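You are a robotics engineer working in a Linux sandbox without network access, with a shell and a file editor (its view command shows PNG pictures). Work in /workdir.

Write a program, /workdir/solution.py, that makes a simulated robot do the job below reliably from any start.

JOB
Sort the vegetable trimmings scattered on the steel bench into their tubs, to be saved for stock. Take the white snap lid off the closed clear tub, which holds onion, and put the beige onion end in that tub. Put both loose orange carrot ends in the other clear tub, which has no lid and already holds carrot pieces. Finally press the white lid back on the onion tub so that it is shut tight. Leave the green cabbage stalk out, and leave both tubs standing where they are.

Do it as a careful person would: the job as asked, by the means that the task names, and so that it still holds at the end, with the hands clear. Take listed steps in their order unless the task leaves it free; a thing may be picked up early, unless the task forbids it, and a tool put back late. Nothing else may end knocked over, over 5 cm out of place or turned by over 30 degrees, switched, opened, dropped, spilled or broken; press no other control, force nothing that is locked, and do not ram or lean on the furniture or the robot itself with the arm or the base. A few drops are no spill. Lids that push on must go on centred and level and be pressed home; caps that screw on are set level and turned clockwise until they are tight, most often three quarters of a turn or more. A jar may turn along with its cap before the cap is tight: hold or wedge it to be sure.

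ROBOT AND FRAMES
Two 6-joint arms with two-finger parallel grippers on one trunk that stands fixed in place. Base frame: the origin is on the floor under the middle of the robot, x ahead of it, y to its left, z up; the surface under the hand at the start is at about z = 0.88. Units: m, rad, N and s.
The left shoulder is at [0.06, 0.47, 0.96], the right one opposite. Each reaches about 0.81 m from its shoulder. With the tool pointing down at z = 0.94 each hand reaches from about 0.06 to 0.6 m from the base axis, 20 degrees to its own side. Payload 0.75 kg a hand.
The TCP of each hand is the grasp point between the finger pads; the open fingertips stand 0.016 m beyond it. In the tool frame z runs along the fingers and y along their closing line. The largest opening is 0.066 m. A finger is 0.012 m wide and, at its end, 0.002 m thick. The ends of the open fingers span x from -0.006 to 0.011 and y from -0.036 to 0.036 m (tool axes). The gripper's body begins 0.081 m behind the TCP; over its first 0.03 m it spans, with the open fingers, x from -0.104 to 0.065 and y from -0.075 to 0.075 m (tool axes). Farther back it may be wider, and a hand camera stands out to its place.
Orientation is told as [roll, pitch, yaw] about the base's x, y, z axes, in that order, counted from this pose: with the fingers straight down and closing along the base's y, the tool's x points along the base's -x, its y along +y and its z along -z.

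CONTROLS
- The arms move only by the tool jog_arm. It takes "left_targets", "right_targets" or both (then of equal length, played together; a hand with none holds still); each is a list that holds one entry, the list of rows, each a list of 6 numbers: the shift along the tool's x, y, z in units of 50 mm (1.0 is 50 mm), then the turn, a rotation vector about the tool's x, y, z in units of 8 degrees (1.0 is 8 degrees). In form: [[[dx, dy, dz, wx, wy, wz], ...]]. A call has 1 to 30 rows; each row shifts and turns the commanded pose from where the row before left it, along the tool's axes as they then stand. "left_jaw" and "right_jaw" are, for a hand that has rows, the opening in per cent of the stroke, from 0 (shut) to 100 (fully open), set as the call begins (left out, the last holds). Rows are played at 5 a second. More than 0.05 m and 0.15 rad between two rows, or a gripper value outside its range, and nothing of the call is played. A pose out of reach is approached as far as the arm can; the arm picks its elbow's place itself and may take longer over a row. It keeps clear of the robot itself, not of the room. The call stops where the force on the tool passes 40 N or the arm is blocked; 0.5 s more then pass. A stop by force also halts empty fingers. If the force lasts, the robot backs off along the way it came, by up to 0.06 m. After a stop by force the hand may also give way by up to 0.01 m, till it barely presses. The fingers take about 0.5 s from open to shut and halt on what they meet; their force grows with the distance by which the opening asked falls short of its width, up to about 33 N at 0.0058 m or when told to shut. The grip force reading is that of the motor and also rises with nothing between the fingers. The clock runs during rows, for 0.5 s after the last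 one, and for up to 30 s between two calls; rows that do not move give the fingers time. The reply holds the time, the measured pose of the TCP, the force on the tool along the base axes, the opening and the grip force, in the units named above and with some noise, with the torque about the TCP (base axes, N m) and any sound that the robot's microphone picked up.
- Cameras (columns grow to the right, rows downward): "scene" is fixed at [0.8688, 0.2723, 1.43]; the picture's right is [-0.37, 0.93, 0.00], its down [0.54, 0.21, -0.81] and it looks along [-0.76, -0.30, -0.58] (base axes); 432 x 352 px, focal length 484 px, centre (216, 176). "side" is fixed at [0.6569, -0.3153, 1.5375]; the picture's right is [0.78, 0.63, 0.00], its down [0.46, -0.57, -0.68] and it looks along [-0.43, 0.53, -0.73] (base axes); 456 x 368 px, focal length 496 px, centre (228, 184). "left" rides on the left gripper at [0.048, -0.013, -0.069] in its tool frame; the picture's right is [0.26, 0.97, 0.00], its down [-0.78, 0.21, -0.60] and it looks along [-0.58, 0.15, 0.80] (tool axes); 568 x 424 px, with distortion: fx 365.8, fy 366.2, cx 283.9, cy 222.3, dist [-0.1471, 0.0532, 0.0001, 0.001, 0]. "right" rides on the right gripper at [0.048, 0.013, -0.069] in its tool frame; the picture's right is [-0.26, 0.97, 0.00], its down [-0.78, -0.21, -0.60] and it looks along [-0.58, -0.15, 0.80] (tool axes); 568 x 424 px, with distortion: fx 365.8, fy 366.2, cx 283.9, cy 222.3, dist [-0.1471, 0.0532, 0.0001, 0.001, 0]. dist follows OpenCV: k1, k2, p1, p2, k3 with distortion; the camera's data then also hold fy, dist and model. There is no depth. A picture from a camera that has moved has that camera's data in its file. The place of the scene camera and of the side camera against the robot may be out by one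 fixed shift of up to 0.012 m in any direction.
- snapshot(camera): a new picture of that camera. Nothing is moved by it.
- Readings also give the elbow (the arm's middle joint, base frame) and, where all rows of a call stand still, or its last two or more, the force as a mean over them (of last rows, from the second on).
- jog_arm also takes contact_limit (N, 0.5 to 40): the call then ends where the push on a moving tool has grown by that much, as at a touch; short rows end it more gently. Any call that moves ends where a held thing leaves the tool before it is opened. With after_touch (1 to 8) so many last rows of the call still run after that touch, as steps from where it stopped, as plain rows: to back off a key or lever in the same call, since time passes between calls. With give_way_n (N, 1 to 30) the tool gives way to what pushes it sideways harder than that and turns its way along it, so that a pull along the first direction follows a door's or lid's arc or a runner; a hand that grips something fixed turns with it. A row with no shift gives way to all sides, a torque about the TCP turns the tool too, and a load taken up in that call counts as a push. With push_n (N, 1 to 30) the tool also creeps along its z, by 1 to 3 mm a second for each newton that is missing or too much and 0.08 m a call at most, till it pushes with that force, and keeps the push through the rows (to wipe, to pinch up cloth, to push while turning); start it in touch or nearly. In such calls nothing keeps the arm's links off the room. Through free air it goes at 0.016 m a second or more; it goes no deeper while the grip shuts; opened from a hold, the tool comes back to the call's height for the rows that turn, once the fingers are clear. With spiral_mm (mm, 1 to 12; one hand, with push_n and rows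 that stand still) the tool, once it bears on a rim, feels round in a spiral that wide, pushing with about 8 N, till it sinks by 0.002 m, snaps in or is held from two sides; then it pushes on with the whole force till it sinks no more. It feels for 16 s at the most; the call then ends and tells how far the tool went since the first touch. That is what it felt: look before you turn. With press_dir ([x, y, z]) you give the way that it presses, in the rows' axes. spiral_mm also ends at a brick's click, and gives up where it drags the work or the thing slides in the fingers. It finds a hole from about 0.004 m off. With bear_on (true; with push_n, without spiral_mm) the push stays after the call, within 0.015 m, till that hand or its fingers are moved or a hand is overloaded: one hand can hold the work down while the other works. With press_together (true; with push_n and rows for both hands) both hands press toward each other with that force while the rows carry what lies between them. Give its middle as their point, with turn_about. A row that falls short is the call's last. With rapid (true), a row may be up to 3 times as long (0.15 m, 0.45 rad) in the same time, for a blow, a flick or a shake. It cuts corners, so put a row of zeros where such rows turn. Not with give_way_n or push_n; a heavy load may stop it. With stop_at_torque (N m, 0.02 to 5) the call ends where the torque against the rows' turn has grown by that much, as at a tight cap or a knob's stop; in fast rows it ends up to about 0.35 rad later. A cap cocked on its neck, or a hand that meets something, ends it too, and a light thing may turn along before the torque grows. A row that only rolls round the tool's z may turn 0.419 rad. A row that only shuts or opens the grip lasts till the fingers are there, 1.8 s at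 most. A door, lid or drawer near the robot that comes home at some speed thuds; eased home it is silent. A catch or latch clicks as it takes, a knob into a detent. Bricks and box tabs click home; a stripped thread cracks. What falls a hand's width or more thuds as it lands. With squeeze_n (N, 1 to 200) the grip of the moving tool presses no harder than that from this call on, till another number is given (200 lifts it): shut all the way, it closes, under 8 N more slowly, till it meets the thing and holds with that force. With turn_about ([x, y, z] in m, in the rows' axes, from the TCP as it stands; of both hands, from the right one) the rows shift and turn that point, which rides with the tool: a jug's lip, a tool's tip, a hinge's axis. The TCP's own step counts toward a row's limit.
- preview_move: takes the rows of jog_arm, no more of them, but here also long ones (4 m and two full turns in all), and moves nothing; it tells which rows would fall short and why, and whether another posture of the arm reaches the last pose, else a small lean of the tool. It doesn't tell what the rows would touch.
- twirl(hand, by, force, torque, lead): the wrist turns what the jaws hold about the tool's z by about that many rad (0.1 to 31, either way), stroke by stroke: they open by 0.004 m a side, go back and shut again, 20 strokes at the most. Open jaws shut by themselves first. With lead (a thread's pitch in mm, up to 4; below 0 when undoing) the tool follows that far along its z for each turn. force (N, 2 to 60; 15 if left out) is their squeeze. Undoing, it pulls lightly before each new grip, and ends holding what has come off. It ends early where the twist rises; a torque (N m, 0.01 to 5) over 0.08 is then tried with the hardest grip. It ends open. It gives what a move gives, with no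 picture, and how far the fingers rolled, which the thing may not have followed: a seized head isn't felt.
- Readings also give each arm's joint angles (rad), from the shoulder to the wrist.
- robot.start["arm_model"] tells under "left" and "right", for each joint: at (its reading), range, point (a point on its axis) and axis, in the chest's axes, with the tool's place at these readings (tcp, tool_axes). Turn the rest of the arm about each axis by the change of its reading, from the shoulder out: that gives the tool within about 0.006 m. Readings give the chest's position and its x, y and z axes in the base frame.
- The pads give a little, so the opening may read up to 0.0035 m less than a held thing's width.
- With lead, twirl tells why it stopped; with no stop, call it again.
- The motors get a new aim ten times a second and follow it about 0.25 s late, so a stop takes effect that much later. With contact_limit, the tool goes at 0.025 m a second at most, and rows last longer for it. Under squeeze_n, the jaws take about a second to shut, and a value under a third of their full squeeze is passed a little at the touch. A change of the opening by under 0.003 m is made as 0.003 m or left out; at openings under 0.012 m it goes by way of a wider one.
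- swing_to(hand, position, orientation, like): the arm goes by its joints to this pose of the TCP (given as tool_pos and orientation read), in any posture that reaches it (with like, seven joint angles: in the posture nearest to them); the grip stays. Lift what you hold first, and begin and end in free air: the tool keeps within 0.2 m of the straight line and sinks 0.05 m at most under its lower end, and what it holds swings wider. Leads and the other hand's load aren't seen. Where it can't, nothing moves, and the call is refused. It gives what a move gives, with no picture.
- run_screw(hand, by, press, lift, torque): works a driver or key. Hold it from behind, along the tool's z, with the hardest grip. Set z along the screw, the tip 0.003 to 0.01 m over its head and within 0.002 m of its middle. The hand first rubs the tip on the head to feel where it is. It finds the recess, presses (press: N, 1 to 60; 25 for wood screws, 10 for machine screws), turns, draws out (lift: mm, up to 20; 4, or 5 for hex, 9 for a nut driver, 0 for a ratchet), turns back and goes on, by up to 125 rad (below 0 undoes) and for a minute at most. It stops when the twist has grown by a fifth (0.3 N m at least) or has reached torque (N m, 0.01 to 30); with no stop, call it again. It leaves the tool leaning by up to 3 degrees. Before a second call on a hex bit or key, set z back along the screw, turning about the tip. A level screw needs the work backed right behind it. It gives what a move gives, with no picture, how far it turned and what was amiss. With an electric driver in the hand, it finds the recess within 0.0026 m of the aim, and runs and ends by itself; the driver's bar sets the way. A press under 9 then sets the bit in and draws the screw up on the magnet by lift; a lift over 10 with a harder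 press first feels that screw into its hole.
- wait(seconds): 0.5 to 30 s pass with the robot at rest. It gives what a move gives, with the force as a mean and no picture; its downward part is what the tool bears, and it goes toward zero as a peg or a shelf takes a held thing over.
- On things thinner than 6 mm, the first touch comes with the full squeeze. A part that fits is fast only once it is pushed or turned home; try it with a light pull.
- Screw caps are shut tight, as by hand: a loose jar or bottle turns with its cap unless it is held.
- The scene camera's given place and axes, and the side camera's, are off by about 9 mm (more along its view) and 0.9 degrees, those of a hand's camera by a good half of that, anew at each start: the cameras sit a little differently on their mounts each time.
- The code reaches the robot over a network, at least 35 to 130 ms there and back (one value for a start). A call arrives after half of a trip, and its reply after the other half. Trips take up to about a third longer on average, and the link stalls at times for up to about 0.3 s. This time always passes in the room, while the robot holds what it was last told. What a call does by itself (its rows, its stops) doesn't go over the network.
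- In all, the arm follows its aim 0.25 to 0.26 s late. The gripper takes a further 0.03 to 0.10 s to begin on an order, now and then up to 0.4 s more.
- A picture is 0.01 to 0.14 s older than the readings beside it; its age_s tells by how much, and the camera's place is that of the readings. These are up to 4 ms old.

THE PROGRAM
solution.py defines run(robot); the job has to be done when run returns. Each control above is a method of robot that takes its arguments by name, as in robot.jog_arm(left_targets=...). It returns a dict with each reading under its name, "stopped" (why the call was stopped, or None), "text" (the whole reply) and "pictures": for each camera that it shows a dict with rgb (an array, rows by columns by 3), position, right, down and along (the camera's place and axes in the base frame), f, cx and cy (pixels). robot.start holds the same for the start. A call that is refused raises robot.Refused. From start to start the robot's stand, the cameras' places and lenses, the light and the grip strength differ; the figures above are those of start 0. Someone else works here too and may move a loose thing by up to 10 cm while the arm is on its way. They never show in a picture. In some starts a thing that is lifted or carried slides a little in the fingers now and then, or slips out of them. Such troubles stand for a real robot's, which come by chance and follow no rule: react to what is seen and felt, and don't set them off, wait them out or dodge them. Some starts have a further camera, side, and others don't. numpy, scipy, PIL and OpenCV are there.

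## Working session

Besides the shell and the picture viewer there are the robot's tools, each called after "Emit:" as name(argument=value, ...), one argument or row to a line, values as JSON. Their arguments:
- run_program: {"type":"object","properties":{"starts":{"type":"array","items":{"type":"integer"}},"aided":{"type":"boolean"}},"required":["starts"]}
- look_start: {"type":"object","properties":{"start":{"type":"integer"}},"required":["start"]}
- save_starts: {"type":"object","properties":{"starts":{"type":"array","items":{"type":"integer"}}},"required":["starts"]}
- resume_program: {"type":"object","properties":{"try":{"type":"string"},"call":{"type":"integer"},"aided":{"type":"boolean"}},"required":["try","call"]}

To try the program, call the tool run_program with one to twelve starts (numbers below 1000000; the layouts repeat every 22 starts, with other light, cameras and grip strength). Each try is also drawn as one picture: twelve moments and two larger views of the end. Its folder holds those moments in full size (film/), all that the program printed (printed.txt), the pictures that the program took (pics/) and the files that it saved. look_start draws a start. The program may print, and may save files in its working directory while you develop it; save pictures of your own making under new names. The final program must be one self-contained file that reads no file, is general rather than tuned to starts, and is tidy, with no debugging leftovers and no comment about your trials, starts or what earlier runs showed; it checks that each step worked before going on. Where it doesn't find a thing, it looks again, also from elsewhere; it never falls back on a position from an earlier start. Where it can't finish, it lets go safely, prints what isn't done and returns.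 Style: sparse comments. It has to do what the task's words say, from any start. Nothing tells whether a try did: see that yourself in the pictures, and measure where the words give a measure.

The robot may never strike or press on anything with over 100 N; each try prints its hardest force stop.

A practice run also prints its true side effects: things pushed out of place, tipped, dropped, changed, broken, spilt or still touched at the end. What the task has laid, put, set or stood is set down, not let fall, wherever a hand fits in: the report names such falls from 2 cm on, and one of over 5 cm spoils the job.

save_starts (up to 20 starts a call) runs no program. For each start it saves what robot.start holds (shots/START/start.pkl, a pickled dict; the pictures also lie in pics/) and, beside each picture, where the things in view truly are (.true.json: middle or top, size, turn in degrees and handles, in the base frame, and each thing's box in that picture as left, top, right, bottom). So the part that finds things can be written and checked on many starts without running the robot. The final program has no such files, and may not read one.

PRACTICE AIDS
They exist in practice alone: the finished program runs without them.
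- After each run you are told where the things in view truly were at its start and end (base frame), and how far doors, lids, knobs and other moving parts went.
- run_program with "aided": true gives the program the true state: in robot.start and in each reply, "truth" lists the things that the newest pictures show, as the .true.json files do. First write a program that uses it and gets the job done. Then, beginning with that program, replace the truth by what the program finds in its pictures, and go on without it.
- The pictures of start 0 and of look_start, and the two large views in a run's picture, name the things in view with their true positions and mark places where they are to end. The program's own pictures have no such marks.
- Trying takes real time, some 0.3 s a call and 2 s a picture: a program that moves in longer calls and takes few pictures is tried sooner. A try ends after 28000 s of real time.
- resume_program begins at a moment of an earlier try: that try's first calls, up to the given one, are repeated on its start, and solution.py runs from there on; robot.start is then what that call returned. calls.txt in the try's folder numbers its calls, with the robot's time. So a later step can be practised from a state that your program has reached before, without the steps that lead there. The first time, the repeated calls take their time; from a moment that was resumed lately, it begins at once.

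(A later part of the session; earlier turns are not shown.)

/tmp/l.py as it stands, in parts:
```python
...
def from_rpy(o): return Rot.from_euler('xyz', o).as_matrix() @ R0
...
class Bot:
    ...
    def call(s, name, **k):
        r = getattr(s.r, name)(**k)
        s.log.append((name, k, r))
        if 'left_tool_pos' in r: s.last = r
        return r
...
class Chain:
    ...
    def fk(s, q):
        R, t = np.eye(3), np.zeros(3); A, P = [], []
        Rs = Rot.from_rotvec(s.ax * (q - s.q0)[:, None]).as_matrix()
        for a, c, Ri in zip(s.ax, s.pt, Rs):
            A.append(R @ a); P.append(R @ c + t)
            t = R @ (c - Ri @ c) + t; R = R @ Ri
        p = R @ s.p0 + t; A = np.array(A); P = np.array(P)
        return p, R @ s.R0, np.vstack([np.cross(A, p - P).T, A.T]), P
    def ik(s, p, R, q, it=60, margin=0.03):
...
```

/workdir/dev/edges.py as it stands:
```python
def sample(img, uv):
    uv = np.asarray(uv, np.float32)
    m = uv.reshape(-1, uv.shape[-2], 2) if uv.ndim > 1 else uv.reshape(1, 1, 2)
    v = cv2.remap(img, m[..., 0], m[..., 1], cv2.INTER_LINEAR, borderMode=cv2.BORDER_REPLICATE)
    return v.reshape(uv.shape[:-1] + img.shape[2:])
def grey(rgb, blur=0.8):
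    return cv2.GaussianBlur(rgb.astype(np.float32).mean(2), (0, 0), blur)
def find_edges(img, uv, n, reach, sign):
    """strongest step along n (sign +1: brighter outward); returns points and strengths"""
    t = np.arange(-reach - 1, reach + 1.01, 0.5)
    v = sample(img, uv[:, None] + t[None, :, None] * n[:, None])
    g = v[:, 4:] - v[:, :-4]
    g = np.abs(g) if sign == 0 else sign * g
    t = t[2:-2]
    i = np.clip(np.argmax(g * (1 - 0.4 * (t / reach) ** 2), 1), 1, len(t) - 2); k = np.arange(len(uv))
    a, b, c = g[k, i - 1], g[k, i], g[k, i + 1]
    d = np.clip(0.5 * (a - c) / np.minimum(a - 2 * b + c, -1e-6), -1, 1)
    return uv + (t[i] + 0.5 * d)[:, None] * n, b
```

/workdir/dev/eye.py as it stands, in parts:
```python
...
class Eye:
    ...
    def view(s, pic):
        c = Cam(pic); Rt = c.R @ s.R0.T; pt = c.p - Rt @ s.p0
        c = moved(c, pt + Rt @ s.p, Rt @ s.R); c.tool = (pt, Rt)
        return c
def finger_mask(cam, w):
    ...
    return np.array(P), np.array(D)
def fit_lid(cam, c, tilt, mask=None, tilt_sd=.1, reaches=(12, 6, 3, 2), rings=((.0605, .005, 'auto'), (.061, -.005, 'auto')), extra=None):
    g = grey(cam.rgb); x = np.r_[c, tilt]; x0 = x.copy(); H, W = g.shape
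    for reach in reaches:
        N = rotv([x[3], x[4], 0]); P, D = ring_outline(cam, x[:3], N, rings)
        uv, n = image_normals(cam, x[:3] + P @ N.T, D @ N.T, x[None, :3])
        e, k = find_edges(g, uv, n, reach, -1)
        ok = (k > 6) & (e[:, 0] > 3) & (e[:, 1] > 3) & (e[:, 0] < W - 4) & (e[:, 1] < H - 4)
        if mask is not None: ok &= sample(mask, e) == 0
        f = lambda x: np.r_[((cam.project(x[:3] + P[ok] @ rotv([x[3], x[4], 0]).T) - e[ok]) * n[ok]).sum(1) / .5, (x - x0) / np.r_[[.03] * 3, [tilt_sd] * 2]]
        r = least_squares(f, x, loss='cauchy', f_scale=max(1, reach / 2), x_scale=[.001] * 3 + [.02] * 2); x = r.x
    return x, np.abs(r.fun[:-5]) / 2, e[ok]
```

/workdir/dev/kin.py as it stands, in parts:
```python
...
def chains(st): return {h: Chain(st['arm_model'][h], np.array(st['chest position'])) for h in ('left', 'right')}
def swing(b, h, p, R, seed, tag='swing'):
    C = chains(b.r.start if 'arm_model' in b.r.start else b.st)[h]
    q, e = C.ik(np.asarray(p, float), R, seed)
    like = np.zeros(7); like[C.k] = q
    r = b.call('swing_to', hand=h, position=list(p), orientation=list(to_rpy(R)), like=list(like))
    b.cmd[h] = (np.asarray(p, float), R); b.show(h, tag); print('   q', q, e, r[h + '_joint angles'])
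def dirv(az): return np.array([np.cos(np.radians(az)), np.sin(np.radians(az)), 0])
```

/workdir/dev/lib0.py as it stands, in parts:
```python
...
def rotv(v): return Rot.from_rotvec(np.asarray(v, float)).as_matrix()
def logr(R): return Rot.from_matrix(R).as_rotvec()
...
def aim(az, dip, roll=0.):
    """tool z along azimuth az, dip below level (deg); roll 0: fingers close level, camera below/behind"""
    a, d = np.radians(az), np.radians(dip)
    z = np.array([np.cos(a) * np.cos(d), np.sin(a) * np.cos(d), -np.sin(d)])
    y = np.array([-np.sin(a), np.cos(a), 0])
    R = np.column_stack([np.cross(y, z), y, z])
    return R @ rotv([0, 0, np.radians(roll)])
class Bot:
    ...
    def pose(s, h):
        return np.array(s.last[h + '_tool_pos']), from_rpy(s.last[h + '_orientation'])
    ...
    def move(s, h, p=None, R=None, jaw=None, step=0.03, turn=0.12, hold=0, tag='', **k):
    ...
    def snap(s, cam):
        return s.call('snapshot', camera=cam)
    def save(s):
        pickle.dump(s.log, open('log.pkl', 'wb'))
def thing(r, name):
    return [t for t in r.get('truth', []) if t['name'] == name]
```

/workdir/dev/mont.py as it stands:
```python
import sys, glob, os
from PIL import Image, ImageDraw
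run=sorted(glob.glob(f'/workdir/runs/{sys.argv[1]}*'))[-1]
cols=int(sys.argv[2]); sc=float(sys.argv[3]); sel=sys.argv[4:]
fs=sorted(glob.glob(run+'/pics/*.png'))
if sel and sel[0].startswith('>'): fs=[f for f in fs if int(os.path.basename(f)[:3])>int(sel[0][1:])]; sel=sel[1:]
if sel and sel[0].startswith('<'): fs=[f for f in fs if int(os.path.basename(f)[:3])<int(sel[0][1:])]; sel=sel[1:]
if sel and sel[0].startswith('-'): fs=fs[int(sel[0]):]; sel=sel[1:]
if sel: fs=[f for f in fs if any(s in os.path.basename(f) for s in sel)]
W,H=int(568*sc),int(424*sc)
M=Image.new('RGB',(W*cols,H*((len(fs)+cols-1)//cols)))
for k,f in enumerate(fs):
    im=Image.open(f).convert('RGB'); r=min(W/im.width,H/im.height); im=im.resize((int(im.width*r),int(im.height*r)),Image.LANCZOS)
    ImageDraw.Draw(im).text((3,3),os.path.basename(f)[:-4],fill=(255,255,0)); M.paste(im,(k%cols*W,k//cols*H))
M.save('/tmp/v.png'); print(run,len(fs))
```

View /tmp/v.png

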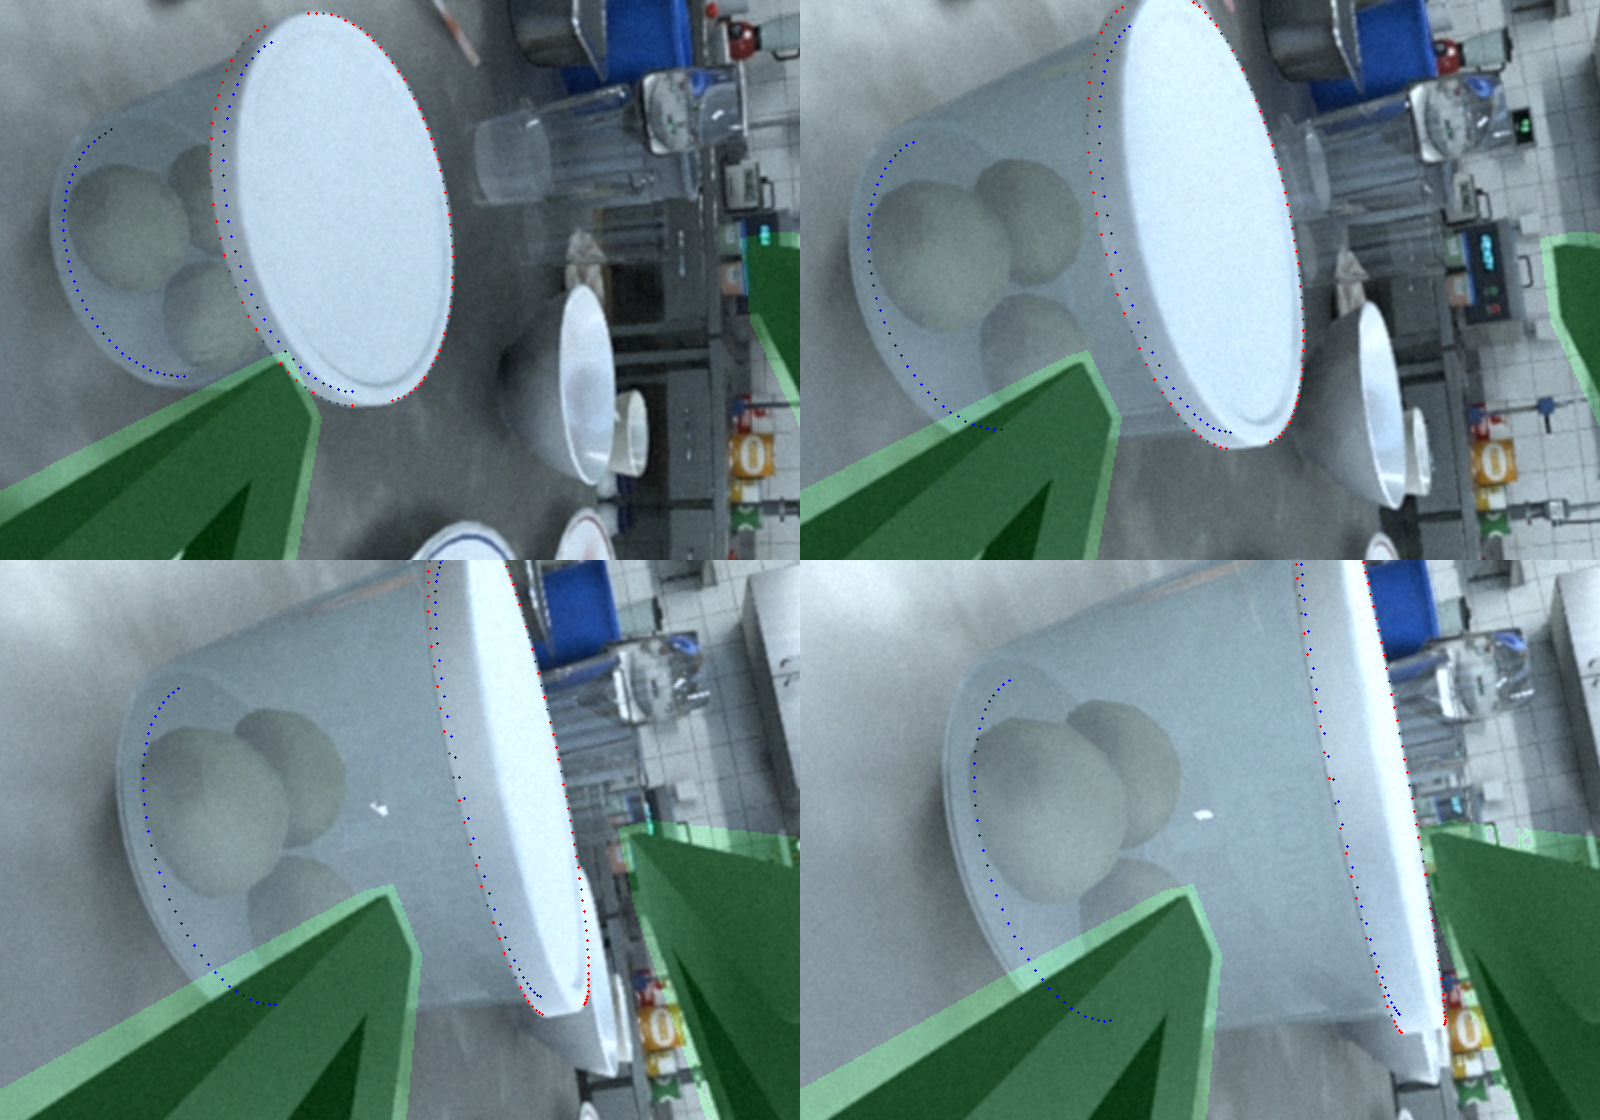

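```bash
cd /workdir/dev; cat > exp.py <<'E'
TIP = np.array([.0032, 0, .016])
def boot(robot, pkl='/workdir/shots/0/start.pkl'):
    b = Bot(robot)
    st = robot.start if 'arm_model' in robot.start and 'left' in robot.start['pictures'] and robot.start['t'] == 0 else pickle.load(open(pkl, 'rb'))
    b.st = st; b.C = chains(st); b.E = {h: Eye(h, st['pictures'][h], st) for h in ('left', 'right')}
    return b
def servo(b, h, p, R, jaw=None, tol=.0008, n=6, step=.02, tag='servo', **k):
    show = b.show; b.show = lambda *a: None
    for i in range(n):
        pm, Rm = b.pose(h); pc, Rc = b.cmd[h]
        if i and np.linalg.norm(p - pm) < tol and np.linalg.norm(logr(R @ Rm.T)) < .012: break
        r = b.move(h, pc + p - pm, R @ Rm.T @ Rc, jaw=jaw, step=step, **k)
        if r['stopped']: break
    b.show = show; pm, Rm = b.pose(h)
    b.show(h, f'{tag} n={i} miss={np.round((pm-p)*1000,1)} {np.round(np.degrees(logr(Rm@R.T)),1)}')
def see_lid(b, h, c, tilt=(0, 0), reaches=(20, 12, 6, 3, 2)):
    r = b.snap(h); cam = b.E[h].view(r['pictures'][h])
    x, res, e = fit_lid(cam, c, tilt, finger_mask(cam, b.last[h + '_width']), reaches=reaches)
    pt, Rt = cam.tool
    print('   lid', x[:3], np.round(np.degrees(x[3:]), 1), 'in tool', np.round(((x[:3] - pt) @ Rt - TIP) * 1000, 1), 'n', np.round(np.degrees(rotv([*x[3:], 0])[:, 2] @ Rt), 1)[[0, 2]], len(res), round((res < 1).mean(), 2))
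    tell(r)
    return x[:3], x[3:]
def tell(r):
    print('   truth', [(t['name'][5:], t['centre'], t['tilt'], t['yaw']) for t in r.get('truth', []) if t['name'].startswith('food') and t['centre'][1] < .15])
def look(b, *cams):
    for c in cams: r = b.snap(c)
    tell(r)
def rim_pose(c, tilt, az, r, dz=0., dip=0., roll=90):
    N = rotv([*tilt, 0]); R = N @ aim(az, dip, roll)
    return c + N @ (-dirv(az) * r + [0, 0, dz]) - R @ TIP, R
E
cat > e3.py <<'E'
def run(robot):
    b = boot(robot)
    c = np.array(thing(robot.start, 'food tub lid')[0]['centre'])
    b.move('left', [0.3, 0.3, 1.15])
    az = 38; d = dirv(az)
    swing(b, 'right', c - d * 0.14 + [0, 0, 0.11], aim(az, 12, 90), [.9, 0, 2, 0, -.6, 1.57])
    c, t = see_lid(b, 'right', c)
    servo(b, 'right', *rim_pose(c, t, az, .09, .03), jaw=40)
    c, t = see_lid(b, 'right', c, t)
    servo(b, 'right', *rim_pose(c, t, az, .072), jaw=35)
    c, t = see_lid(b, 'right', c, t)
    servo(b, 'right', *rim_pose(c, t, az, .056), step=.004)
    c, t = see_lid(b, 'right', c, t)
    b.move('right', jaw=0, hold=6)
    c, t = see_lid(b, 'right', c, t)
    for i in range(3):
        b.move('right', b.cmd['right'][0] + [0, 0, .012], step=.003)
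        c, t = see_lid(b, 'right', c + [0, 0, .008], t)
    look(b, 'scene', 'side')
    b.save()
E
cat > mk.sh <<'E'
cd /workdir/dev; cat lib0.py kin.py cam.py edges.py eye.py exp.py $1 > ../solution.py
E
sh mk.sh e3.py
```

```text
(no output)
```

Emit:
run_program(
  starts=[0],
  aided=true,
)

```text
start 0: the program ran to its end; ended at 29 s after 34 calls; force stops 0; side effects: none; picture: runs/005_start0/film.png
truly, at the start (base frame, m): food tub middle [0.45, -0.02, 0.921], turned 90.0 degrees; onion end middle [0.349, 0.059, 0.89], turned 90.0 degrees; carrot end middle [0.352, 0.153, 0.889], turned 91.0 degrees; food tub middle [0.45, 0.24, 0.921], turned 90.0 degrees; carrot end middle [0.455, 0.11, 0.888], turned 91.0 degrees; food tub lid middle [0.45, -0.02, 0.961], turned 90.0 degrees; old carrot piece middle [0.437, 0.238, 0.892], turned 101.0 degrees; ramekin middle [0.41, -0.16, 0.9], turned 90.0 degrees; peeled onion half middle [0.424, -0.02, 0.895], turned 90.0 degrees; old carrot piece middle [0.469, 0.246, 0.893], turned 101.0 degrees; cabbage stalk middle [0.371, 0.36, 0.89], turned 90.0 degrees; peeled onion half middle [0.463, -0.043, 0.895], turned 90.0 degrees; peeled onion half middle [0.463, 0.002, 0.895], turned 90.0 degrees; table spoon middle [0.623, 0.25, 0.885], turned -179.0 degrees; fork middle [0.627, 0.205, 0.885], turned 178.0 degrees; table spoon middle [0.621, 0.34, 0.885], turned -177.0 degrees
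truly, at the end (base frame, m): food tub middle [0.45, -0.02, 0.921], turned 90.0 degrees; onion end middle [0.349, 0.059, 0.89], turned 90.0 degrees; carrot end middle [0.352, 0.153, 0.889], turned 91.0 degrees; food tub middle [0.45, 0.24, 0.921], turned 90.0 degrees; carrot end middle [0.455, 0.11, 0.888], turned 91.0 degrees; food tub lid middle [0.45, -0.02, 0.961], turned 90.0 degrees; peeled onion half middle [0.424, -0.02, 0.895], turned 90.0 degrees; peeled onion half middle [0.463, -0.043, 0.895], turned 90.0 degrees; ramekin middle [0.41, -0.16, 0.9], turned 90.0 degrees; peeled onion half middle [0.463, 0.002, 0.895], turned 90.0 degrees; cabbage stalk middle [0.371, 0.36, 0.89], turned 90.0 degrees; old carrot piece middle [0.437, 0.238, 0.892], turned 101.0 degrees; old carrot piece middle [0.469, 0.246, 0.893], turned 101.0 degrees; dinner plate middle [0.65, -0.26, 0.892], turned 90.0 degrees; fork middle [0.627, 0.205, 0.885], turned 178.0 degrees; water glass middle [0.725, 0.122, 0.938], turned 90.0 degrees
8, 0.11, -0.07] w=0.0231 g=0.0 stop=None ["right joints allow a turn about the tool's z of: [1.571, -4.363]"]
   lid [ 0.4364 -0.0312  0.9683] [0.6 0.9] in tool [ 8.2  4.  49.9] n [-0.3  1.6] 43 0.84
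   truth [('tub', [0.45, -0.02, 0.921], 0, 90.0), ('tub lid', [0.45, -0.02, 0.961], 0, 90.0)]
#23 servo n=5 miss=[ 0.1 -0.6 -1. ] [-0.2  0.   0.1] t=21.6 right p=[ 0.3818 -0.0786  0.9678] err=[ 0.3  0.2 -1.8] rot=[-0. -0.  0.] F=[-1.2, -0.3, 3.7] T=[0.29, -0.23, -0.12] w=0.0231 g=0.1 stop=None ["right joints allow a turn about the tool's z of: [1.571, -4.363]"]
   lid [ 0.4589 -0.0285  0.9656] [ 1.4 -0.3] in tool [-11.8  -1.3  75.1] n [-0.  -1.5] 55 0.87
   truth [('tub', [0.45, -0.02, 0.921], 0, 90.0), ('tub lid', [0.45, -0.02, 0.961], 0, 90.0)]
#25  t=23.8 right p=[ 0.3816 -0.0783  0.9656] err=[ 0.1  0.5 -4. ] rot=[-0.4  0.4  0.1] F=[-1.4, -2.6, 4.3] T=[0.24, -0.31, -0.07] w=0.0 g=26.1 stop=None ["right joints allow a turn about the tool's z of: [1.571, -4.363]"]
   lid [ 0.4636 -0.0258  0.965 ] [ 1.6 -0.7] in tool [-12.9   1.2  80.4] n [ 0.  -2.5] 36 1.0
   truth [('tub', [0.45, -0.02, 0.921], 0, 90.0), ('tub lid', [0.45, -0.02, 0.961], 0, 90.0)]
#27  t=25.4 right p=[ 0.3814 -0.0783  0.9612] err=[ -0.1   0.5 -20.4] rot=[-1.8  1.5  0.3] F=[2.8, 5.3, -11.3] T=[0.23, -0.27, -0.01] w=0.0 g=26.2 stop=None ["right joints allow a turn about the tool's z of: [1.571, -4.363]"]
   lid [ 0.5258 -0.0006  0.9648] [0.9 0.8] in tool [-31.8  11.2 144.7] n [-0.8 -2.6] 57 0.96
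   truth [('tub', [0.45, -0.02, 0.921], 0, 90.0), ('tub lid', [0.45, -0.02, 0.961], 0, 90.0)]
#29  t=27.1 right p=[ 0.3812 -0.0793  0.9733] err=[ -0.3  -0.5 -20.3] rot=[-1.8  1.5  0.3] F=[1.9, 4.6, -11.5] T=[0.27, -0.35, -0.03] w=0.0 g=26.3 stop=None ["right joints allow a turn about the tool's z of: [1.745, -4.363]"]
   lid [0.691  0.1084 0.9593] [-18.5   5.1] in tool [-48.2   3.5 342.9] n [11.4 12.6] 18 0.72
   truth [('tub', [0.45, -0.02, 0.921], 0, 90.0), ('tub lid', [0.45, -0.02, 0.961], 0, 90.0)]
#31  t=28.5 right p=[ 0.3817 -0.0796  0.9812] err=[  0.2  -0.8 -24.4] rot=[-2.2  1.7  0. ] F=[-1.3, -2.6, -12.2] T=[0.26, -0.31, -0.05] w=0.0 g=25.5 stop=None ["right joints allow a turn about the tool's z of: [1.745, -4.363]"]
   lid [0.7182 0.0969 0.9869] [-14.3  -0.7] in tool [-72.6  26.2 356.4] n [11.6  5.1] 46 0.8
   truth [('tub', [0.45, -0.02, 0.921], 0, 90.0), ('tub lid', [0.45, -0.02, 0.961], 0, 90.0)]
   truth [('tub', [0.45, -0.02, 0.921], 0, 90.0), ('tub lid', [0.45, -0.02, 0.961], 0, 90.0)]
```

```bash
cd /workdir; python3 dev/mont.py 005 3 .8 -9
```

```text
/workdir/runs/005_start0 9
```

View /tmp/v.png

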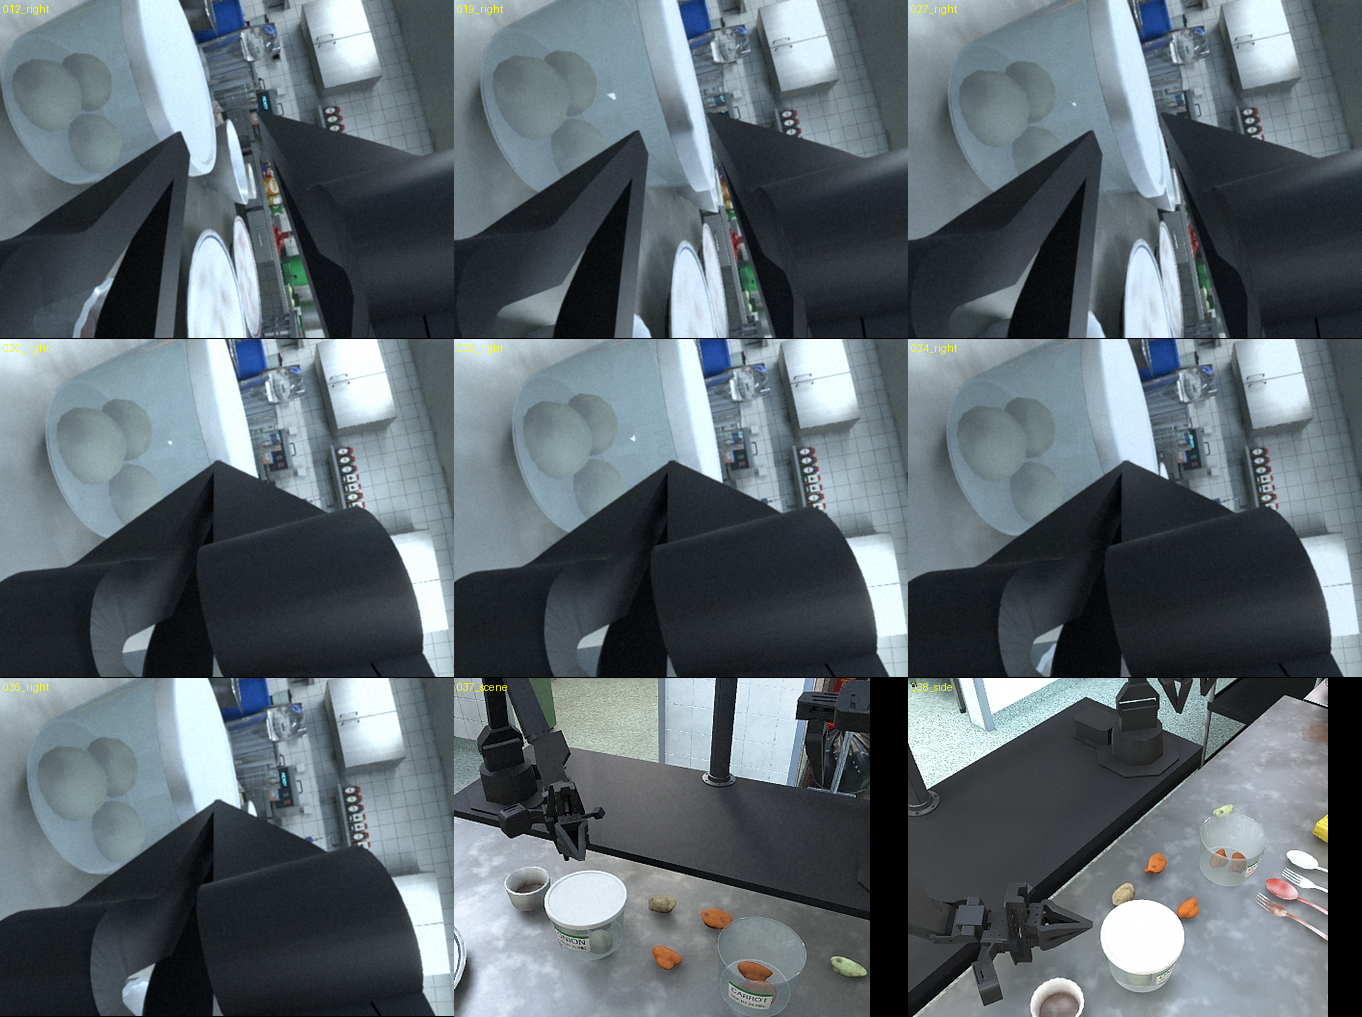

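```bash
cd /tmp; cat > t2.py <<'E'
from l import *
import sys,glob
L=pickle.load(open(glob.glob(f'/workdir/runs/{sys.argv[1]}*')[0]+'/log.pkl','rb')); h=sys.argv[2]
st=L[0][2]; C=chains(st)[h]
p,R=np.array(st[h+'_tool_pos']),from_rpy(st[h+'_orientation'])
for i,(n,k,r) in enumerate(L):
    if n=='swing_to' and k['hand']==h: p,R=np.array(k['position']),from_rpy(k['orientation']); nr=0
    elif n=='jog_arm' and h+'_targets' in k:
        nr=len(k[h+'_targets'][0])
        for row in k[h+'_targets'][0]:
            p=p+R@np.array(row[:3])*.05; R=R@rotv(np.radians(np.array(row[3:])*8))
    else: continue
    qm=np.array(r[h+'_joint angles'])[C.k]; qc,_=C.ik(p,R,qm,margin=0)
    J=C.fk(qm)[2]; tau=J.T@np.r_[r[h+'_contact_force'],r[h+'_ft_torque']]
    print(i,nr,'cmd',p,'meas',np.array(r[h+'_tool_pos']),'qm',np.round(qm,3),'dq',np.round((qm-qc)*1000).astype(int),'tau',np.round(tau,1))
E
python3 t2.py 005 right
```

```text
2 0 cmd [ 0.3397 -0.1062  1.071 ] meas [ 0.3408 -0.1027  1.0568] qm [ 1.093 -0.113  2.246  0.981 -0.503  0.754] dq [-1 31 -4  2 11  2] tau [ 0.9  2.4 -2.4 -0.5  0.9 -0. ]
4 4 cmd [ 0.3762 -0.0994  1.0048] meas [ 0.3746 -0.0992  1.0029] qm [ 1.007  0.206  2.316  0.407 -1.025  1.361] dq [ 5 -6  2  8 13 -6] tau [ 0.3 -2.9 -2.6 -0.4 -0.9  0. ]
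5 1 cmd [ 0.379  -0.0961  0.9925] meas [ 0.3767 -0.099   0.9847] qm [ 1.     0.251  2.318  0.394 -1.04   1.372] dq [ 1  5 15  3 -2 -1] tau [-0.6 -2.9  1.   0.4 -1.   0. ]
6 1 cmd [ 0.3797 -0.093   0.9984] meas [ 0.379  -0.0964  0.9854] qm [ 1.     0.253  2.304  0.4   -1.026  1.372] dq [-1 16 14  4 -2  4] tau [-1.   0.3  2.9  0.7 -0.2  0. ]
7 1 cmd [ 0.378  -0.0925  1.0036] meas [ 0.3778 -0.0949  0.9855] qm [ 1.002  0.253  2.304  0.396 -1.023  1.367] dq [-3 28 13 -1 -1  4] tau [-0.7  2.4  2.7  0.6  0.9  0. ]
8 1 cmd [ 0.3776 -0.0935  1.0087] meas [ 0.3777 -0.0949  0.9865] qm [ 1.004  0.253  2.302  0.4   -1.026  1.367] dq [-1 39  9  1 -2  3] tau [-0.1  4.7  1.8  0.1  2.1  0. ]
9 1 cmd [ 0.3773 -0.0945  1.0128] meas [ 0.3775 -0.0954  0.9918] qm [ 1.004  0.243  2.302  0.401 -1.026  1.367] dq [ 0 39  7  4 -2  1] tau [0.2 4.8 1.8 0.  1.8 0. ]
11 2 cmd [ 0.3917 -0.0826  0.9845] meas [ 0.3888 -0.0862  0.9766] qm [ 0.988  0.335  2.255  0.365 -1.091  1.41 ] dq [ 2  2 19  4  1  0] tau [-0.5 -3.1  1.3  0.5 -1.1  0. ]
12 1 cmd [ 0.3949 -0.0799  0.9714] meas [ 0.3924 -0.0836  0.9654] qm [ 0.983  0.368  2.239  0.36  -1.091  1.412] dq [-1  0 17 -2  0  4] tau [-0.5 -2.5  1.5  0.5 -1.4 -0. ]
13 1 cmd [ 0.3945 -0.0798  0.9696] meas [ 0.3932 -0.0838  0.9623] qm [ 0.983  0.375  2.239  0.363 -1.091  1.414] dq [-4  5 17 -7 -2 11] tau [-0.9 -3.1  1.1  0.5 -1.3 -0. ]
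14 1 cmd [ 0.3932 -0.0795  0.9708] meas [ 0.3923 -0.0836  0.9614] qm [ 0.99   0.375  2.238  0.379 -1.089  1.4  ] dq [-1  8 15  4  1  4] tau [-0.9 -0.8  1.8  0.5 -0.7  0. ]
15 1 cmd [ 0.3929 -0.0794  0.9729] meas [ 0.3912 -0.0821  0.9619] qm [ 0.99   0.375  2.238  0.37  -1.089  1.4  ] dq [ 2 13 13  8  1 -5] tau [-0.5 -0.5  1.7  0.5 -0.4  0. ]
16 1 cmd [ 0.3936 -0.0808  0.9745] meas [ 0.3917 -0.0818  0.9624] qm [ 0.984  0.375  2.236  0.353 -1.089  1.41 ] dq [ 1 17  8 -3  3 -3] tau [0.  0.2 0.2 0.1 0.2 0. ]
18 4 cmd [ 0.3836 -0.0771  0.9809] meas [ 0.3853 -0.0783  0.9609] qm [ 1.014  0.358  2.236  0.41  -1.044  1.386] dq [ -7  40   2 -12  -2  14] tau [-0.2  5.2  1.4  0.1  1.8 -0. ]
19 3 cmd [ 0.38   -0.0768  0.9887] meas [ 0.3814 -0.0766  0.9711] qm [ 1.026  0.326  2.239  0.428 -1.025  1.356] dq [-4 30  0 -1 12  1] tau [ 0.6  4.2 -0.7 -0.3  1.6  0. ]
20 1 cmd [ 0.3802 -0.0782  0.9864] meas [ 0.3812 -0.0773  0.9733] qm [ 1.026  0.326  2.239  0.426 -1.037  1.365] dq [ 0 22 -6  7 17 -5] tau [ 1.2  1.8 -1.5 -0.6  1.2 -0. ]
21 2 cmd [ 0.3807 -0.0789  0.9819] meas [ 0.3809 -0.0775  0.9754] qm [ 1.026  0.326  2.243  0.419 -1.052  1.372] dq [ 4 13 -4  7  5 -2] tau [ 0.4 -1.2 -2.1 -0.4 -0.1  0. ]
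22 2 cmd [ 0.3815 -0.0794  0.9752] meas [ 0.3817 -0.0786  0.9744] qm [ 1.021  0.326  2.244  0.414 -1.051  1.372] dq [ 2  4 -4  4 -5  0] tau [ 0.6 -2.5 -2.9 -0.4 -1.1  0.1]
23 2 cmd [ 0.3815 -0.0788  0.9696] meas [ 0.3818 -0.0786  0.9678] qm [ 1.021  0.337  2.244  0.414 -1.04   1.37 ] dq [ 0  7 -2 -2 -4  2] tau [ 0.3 -2.2 -1.4 -0.1 -1.1  0.1]
25 7 cmd [ 0.3815 -0.0788  0.9696] meas [ 0.3816 -0.0783  0.9656] qm [ 1.019  0.337  2.244  0.414 -1.031  1.37 ] dq [-2  7 -2 -2  5  2] tau [-0.4 -2.5 -1.1  0.  -1.3 -0. ]
27 5 cmd [ 0.3815 -0.0788  0.9816] meas [ 0.3814 -0.0783  0.9612] qm [ 1.019  0.332  2.244  0.419 -0.997  1.358] dq [-2 39  0 -7  3  9] tau [ 0.6  5.3  2.  -0.   1.9  0. ]
29 5 cmd [ 0.3815 -0.0788  0.9936] meas [ 0.3812 -0.0793  0.9733] qm [ 1.018  0.293  2.244  0.431 -0.96   1.337] dq [-3 36  4 -6  4  8] tau [ 0.7  5.4  2.4 -0.   1.9 -0. ]
31 4 cmd [ 0.3815 -0.0788  1.0056] meas [ 0.3817 -0.0796  0.9812] qm [ 1.018  0.265  2.241  0.447 -0.925  1.314] dq [-3 42  7 -3  2  6] tau [-0.4  5.7  4.8  0.7  1.9  0. ]
```

```bash
cd /workdir/dev; cat >> exp.py <<'E'
LAG = np.array([[4, -4], [36, 4], [15, -3], [6, -5], [12, -2], [5, -5]]) / 1000.
def qnow(b, h):
    C = b.C[h]; return C.ik(*b.pose(h), np.array(b.last[h + '_joint angles'])[C.k], margin=-.1)[0]
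def plan(b, h, p, R, step, turn, hold=0):
    C = b.C[h]; q = qnow(b, h); p0, Ra = b.pose(h); w = logr(Ra.T @ R)
    if not hasattr(b, 'lag'): b.lag = {k: LAG.copy() for k in b.C}
    lag = q - C.ik(*b.cmd[h], q, margin=-.1)[0]; way = np.zeros(6, int); ref = q.copy()
    n = int(max(1, np.ceil(np.linalg.norm(p - p0) / step), np.ceil(np.linalg.norm(w) / turn)))
    Q = []
    for i in range(1, n + 1):
        q = C.ik(p0 + (p - p0) * i / n, Ra @ rotv(w * i / n), q)[0]; Q.append(q)
    rows = []; pc, Rc = b.cmd[h]
    for i, q in enumerate(Q):
        d = q - ref; d = np.where(np.abs(d) > .0008, d, Q[min(i + 3, n - 1)] - ref); k = np.abs(d) > .0008
        way[k] = np.sign(d[k]); ref = np.where(np.abs(q - ref) > .0008, q, ref)
        lag = np.where(way > 0, b.lag[h][:, 1], np.where(way < 0, b.lag[h][:, 0], lag))
        pn, Rn = C.fk(q - lag)[:2]
        m = int(max(1, np.ceil(np.linalg.norm(pn - pc) / .048), np.ceil(np.linalg.norm(logr(Rc.T @ Rn)) / .145)))
        wv = logr(Rc.T @ Rn) / m
        for j in range(m): rows.append(list((Rc @ rotv(wv * j)).T @ (pn - pc) / m / .05) + list(np.degrees(wv) / 8))
        pc, Rc = pn, Rn
    return rows + [[0.] * 6] * hold, (pc, Rc), way
def go(b, h, p, R, jaw=None, step=.02, turn=.1, learn=True, hold=0, tag=None, **k):
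    rows, cmd, way = plan(b, h, p, R, step, turn, hold)
    while rows:
        a = {h + '_targets': [rows[:30]]}
        if jaw is not None: a[h + '_jaw'] = jaw
        r = b.call('jog_arm', **a, **k); rows = rows[30:]
        if r['stopped']: break
    b.cmd[h] = b.pose(h) if r['stopped'] else cmd
    if learn and not r['stopped']:
        q = qnow(b, h); dq = q - b.C[h].ik(*cmd, q, margin=-.1)[0]
        for j in np.nonzero(way)[0]: b.lag[h][j, int(way[j] > 0)] = dq[j]
    if tag: say(b, h, p, R, tag)
    return r
def say(b, h, p, R, tag):
    r = b.last; pm, Rm = b.pose(h)
    extra = [l for l in r['text'].split('\n') if not l.startswith(('t:', 'left_', 'right_', 'chest', 'left joints', 'right joints'))]
    print(f"#{len(b.log)-1} {tag} {h} p={pm} miss={np.round((pm-p)*1000,1)} {np.round(np.degrees(logr(Rm@R.T)),1)} F={r[h+'_contact_force']} w={r[h+'_width']} g={r[h+'_grip_force']}", r['stopped'] or '', extra or '')
def servo(b, h, p, R, jaw=None, tol=.001, n=5, step=.02, tag='servo', **k):
    errs = []
    for i in range(n):
        r = go(b, h, p, R, jaw=jaw, step=step, **k); pm, Rm = b.pose(h); errs.append(round(1000 * np.linalg.norm(p - pm), 1))
        if r['stopped'] or np.linalg.norm(p - pm) < tol and np.linalg.norm(logr(R @ Rm.T)) < .012: break
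    say(b, h, p, R, f'{tag} {np.array(errs)}')
E
sed -i 's/tilt_sd=.1, reaches/tilt_sd=.1, sd=.03, reaches/; s/np.r_\[\[.03\] \* 3, \[tilt_sd\]/np.r_[[sd] * 3, [tilt_sd]/' eye.py
sed -i 's/def see_lid(b, h, c, tilt=(0, 0), reaches=(20, 12, 6, 3, 2)):/def see_lid(b, h, c, tilt=(0, 0), reaches=(20, 12, 6, 3, 2), **k):/; s/reaches=reaches)/reaches=reaches, **k)/' exp.py
cat > e3.py <<'E'
NEAR = dict(reaches=(8, 5, 3, 2), sd=.001, tilt_sd=.01)
def run(robot):
    b = boot(robot)
    c = np.array(thing(robot.start, 'food tub lid')[0]['centre'])
    b.move('left', [0.3, 0.3, 1.15])
    az = 38; d = dirv(az)
    swing(b, 'right', c - d * 0.14 + [0, 0, 0.11], aim(az, 12, 90), [.9, 0, 2, 0, -.6, 1.57])
    c, t = see_lid(b, 'right', c)
    servo(b, 'right', *rim_pose(c, t, az, .095, .035), jaw=60)
    c, t = see_lid(b, 'right', c, t)
    servo(b, 'right', *rim_pose(c, t, az, .072), jaw=35)
    see_lid(b, 'right', c, t, **NEAR)
    servo(b, 'right', *rim_pose(c, t, az, .056), step=.004)
    see_lid(b, 'right', c, t, **NEAR)
    b.move('right', jaw=0, hold=6)
    see_lid(b, 'right', c, t, **NEAR)
    p, R = b.pose('right')
    for i in range(1, 4):
        go(b, 'right', p + [0, 0, .01 * i], R, step=.003, learn=False, tag='lift')
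        look(b, 'right')
    look(b, 'scene', 'side')
    b.save()
E
sh mk.sh e3.py
```

```text
(no output)
```

Emit:
run_program(
  starts=[0],
  aided=true,
)

```text
start 0: the program ran to its end; ended at 22 s after 26 calls; force stops 0; side effects: onion tub is still touched; onion tub/cap is still touched; picture: runs/006_start0/film.png
truly, at the start (base frame, m): food tub middle [0.45, -0.02, 0.921], turned 90.0 degrees; onion end middle [0.349, 0.059, 0.89], turned 90.0 degrees; carrot end middle [0.352, 0.153, 0.889], turned 91.0 degrees; food tub middle [0.45, 0.24, 0.921], turned 90.0 degrees; carrot end middle [0.455, 0.11, 0.888], turned 91.0 degrees; food tub lid middle [0.45, -0.02, 0.961], turned 90.0 degrees; old carrot piece middle [0.437, 0.238, 0.892], turned 101.0 degrees; ramekin middle [0.41, -0.16, 0.9], turned 90.0 degrees; peeled onion half middle [0.424, -0.02, 0.895], turned 90.0 degrees; old carrot piece middle [0.469, 0.246, 0.893], turned 101.0 degrees; cabbage stalk middle [0.371, 0.36, 0.89], turned 90.0 degrees; peeled onion half middle [0.463, -0.043, 0.895], turned 90.0 degrees; peeled onion half middle [0.463, 0.002, 0.895], turned 90.0 degrees; table spoon middle [0.623, 0.25, 0.885], turned -179.0 degrees; fork middle [0.627, 0.205, 0.885], turned 178.0 degrees; table spoon middle [0.621, 0.34, 0.885], turned -177.0 degrees
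truly, at the end (base frame, m): food tub middle [0.457, -0.016, 0.95], turned 90.0 degrees; onion end middle [0.349, 0.059, 0.89], turned 90.0 degrees; carrot end middle [0.352, 0.153, 0.889], turned 91.0 degrees; food tub middle [0.45, 0.24, 0.921], turned 90.0 degrees; carrot end middle [0.455, 0.11, 0.888], turned 91.0 degrees; food tub lid middle [0.457, -0.016, 0.99], turned 90.0 degrees; peeled onion half middle [0.431, -0.017, 0.924], turned 91.0 degrees; peeled onion half middle [0.47, -0.039, 0.925], turned 91.0 degrees; peeled onion half middle [0.47, 0.006, 0.924], turned 90.0 degrees; ramekin middle [0.41, -0.16, 0.9], turned 90.0 degrees; cabbage stalk middle [0.371, 0.36, 0.89], turned 90.0 degrees; old carrot piece middle [0.437, 0.238, 0.892], turned 101.0 degrees; old carrot piece middle [0.469, 0.246, 0.893], turned 101.0 degrees; dinner plate middle [0.65, -0.26, 0.892], turned 90.0 degrees; fork middle [0.627, 0.205, 0.885], turned 178.0 degrees; water glass middle [0.725, 0.122, 0.938], turned 90.0 degrees
.1, 14.7, -1.3] T=[-0.12, 0.35, 0.26] w=0.066 g=0.1 stop=None 
   q [ 1.0943 -0.1438  2.2497  0.9787 -0.5141  0.7523] 2.9043459930066215e-08 [1.094, -0.113, 0.0, 2.248, 0.979, -0.508, 0.757]
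   lid [ 0.4584 -0.0269  0.9615] [1.1 0.2] in tool [-16.6 -59.7 141.8] n [ -1.4 -14.1] 77 0.99
   truth [('tub', [0.45, -0.02, 0.921], 0, 90.0), ('tub lid', [0.45, -0.02, 0.961], 0, 90.0)]
#6 servo [4.  1.4 1. ] right p=[ 0.3734 -0.098   0.9961] miss=[0.4 0.5 0.7] [-0.2 -0.   0.2] F=[-0.7, 1.0, -7.7] w=0.0399 g=0.0  
   lid [ 0.4597 -0.0269  0.9655] [ 1.7 -0.2] in tool [ -1.3 -31.8  95.1] n [-0.5 -0.6] 54 0.98
   truth [('tub', [0.45, -0.02, 0.921], 0, 90.0), ('tub lid', [0.45, -0.02, 0.961], 0, 90.0)]
#12 servo [3.3 1.8 1.3 2.1 1.3] right p=[ 0.3921 -0.0824  0.964 ] miss=[-0.3  1.2  0.5] [-0.   0.2  0.1] F=[-5.6, -10.9, 1.7] w=0.0231 g=0.0  
   lid [ 0.4587 -0.0282  0.966 ] [ 1.4 -0.3] in tool [-2.1  0.  69.7] n [0.4 0.1] 58 0.9
   truth [('tub', [0.45, -0.02, 0.921], 0, 90.0), ('tub lid', [0.45, -0.02, 0.961], 0, 90.0)]
#15 servo [1.6 0.7] right p=[ 0.405  -0.0731  0.9635] miss=[ 0.   0.6 -0.3] [-0.2 -0.1  0.1] F=[-7.2, -10.8, 4.5] w=0.0231 g=0.1  
   lid [ 0.4604 -0.0231  0.9662] [1.5 0. ] in tool [ 1.7  1.  58. ] n [-0.3  0.4] 53 0.96
   truth [('tub', [0.456, -0.015, 0.921], 0, 91.0), ('tub lid', [0.456, -0.015, 0.961], 0, 91.0)]
#17  t=16.8 right p=[ 0.405  -0.0726  0.9639] err=[-1.9 -3.3 -6.9] rot=[-0.6  0.7 -0.2] F=[-4.9, -9.4, 6.3] T=[-0.03, 0.01, 0.08] w=0.0086 g=33.0 stop=None ["right joints allow a turn about the tool's z of: [1.571, -4.363]"]
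   lid [ 0.46   -0.0231  0.9667] [ 1.8 -0.7] in tool [ 1.6  1.  57.2] n [ 0.1 -0.2] 33 1.0
   truth [('tub', [0.456, -0.014, 0.922], 1, 91.0), ('tub lid', [0.456, -0.014, 0.962], 1, 91.0)]
#19 lift right p=[ 0.405  -0.0722  0.974 ] miss=[0.  0.4 0.1] [0.1 0.2 0.1] F=[1.0, 2.0, -12.2] w=0.0086 g=32.6  
   truth [('tub', [0.456, -0.014, 0.931], 1, 91.0), ('tub lid', [0.456, -0.014, 0.972], 1, 91.0)]
#21 lift right p=[ 0.4052 -0.0718  0.9823] miss=[ 0.2  0.8 -1.6] [-0.2  0.3  0.1] F=[-2.2, -2.7, -12.5] w=0.0086 g=32.8  
   truth [('tub', [0.456, -0.014, 0.939], 0, 91.0), ('tub lid', [0.456, -0.014, 0.979], 0, 91.0)]
#23 lift right p=[ 0.4053 -0.0723  0.9939] miss=[0.3 0.3 0. ] [-0.3  0.5  0.1] F=[-0.5, 0.1, -11.0] w=0.0086 g=33.0  
   truth [('tub', [0.457, -0.015, 0.95], 0, 91.0), ('tub lid', [0.457, -0.015, 0.99], 0, 91.0)]
   truth [('tub', [0.457, -0.016, 0.95], 0, 90.0), ('tub lid', [0.457, -0.016, 0.99], 0, 90.0)]
```

```bash
cd /workdir; python3 dev/mont.py 006 3 .8 -9; head -12 runs/006*/printed.txt | cut -c1-220
```

```text
/workdir/runs/006_start0 9
#1  t=1.5 left p=[0.3022 0.2971 1.1484] err=[ 2.2 -2.9 -1.6] rot=[ 0.1  0.5 -0.1] F=[11.5, -9.5, 11.4] T=[0.08, 0.22, 0.0] w=0.066 g=0.0 stop=None ["left joints allow a turn about the tool's z of: [3.665, -2.443]"]
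#2 swing t=5.1 right p=[ 0.3404 -0.1023  1.0566] err=[  0.7   3.9 -14.4] rot=[-1.4  1.2  0.2] F=[8.1, 14.7, -1.3] T=[-0.12, 0.35, 0.26] w=0.066 g=0.1 stop=None 
   q [ 1.0943 -0.1438  2.2497  0.9787 -0.5141  0.7523] 2.9043459930066215e-08 [1.094, -0.113, 0.0, 2.248, 0.979, -0.508, 0.757]
   lid [ 0.4584 -0.0269  0.9615] [1.1 0.2] in tool [-16.6 -59.7 141.8] n [ -1.4 -14.1] 77 0.99
   truth [('tub', [0.45, -0.02, 0.921], 0, 90.0), ('tub lid', [0.45, -0.02, 0.961], 0, 90.0)]
#6 servo [4.  1.4 1. ] right p=[ 0.3734 -0.098   0.9961] miss=[0.4 0.5 0.7] [-0.2 -0.   0.2] F=[-0.7, 1.0, -7.7] w=0.0399 g=0.0  
   lid [ 0.4597 -0.0269  0.9655] [ 1.7 -0.2] in tool [ -1.3 -31.8  95.1] n [-0.5 -0.6] 54 0.98
   truth [('tub', [0.45, -0.02, 0.921], 0, 90.0), ('tub lid', [0.45, -0.02, 0.961], 0, 90.0)]
#12 servo [3.3 1.8 1.3 2.1 1.3] right p=[ 0.3921 -0.0824  0.964 ] miss=[-0.3  1.2  0.5] [-0.   0.2  0.1] F=[-5.6, -10.9, 1.7] w=0.0231 g=0.0  
   lid [ 0.4587 -0.0282  0.966 ] [ 1.4 -0.3] in tool [-2.1  0.  69.7] n [0.4 0.1] 58 0.9
   truth [('tub', [0.45, -0.02, 0.921], 0, 90.0), ('tub lid', [0.45, -0.02, 0.961], 0, 90.0)]
#15 servo [1.6 0.7] right p=[ 0.405  -0.0731  0.9635] miss=[ 0.   0.6 -0.3] [-0.2 -0.1  0.1] F=[-7.2, -10.8, 4.5] w=0.0231 g=0.1  
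```

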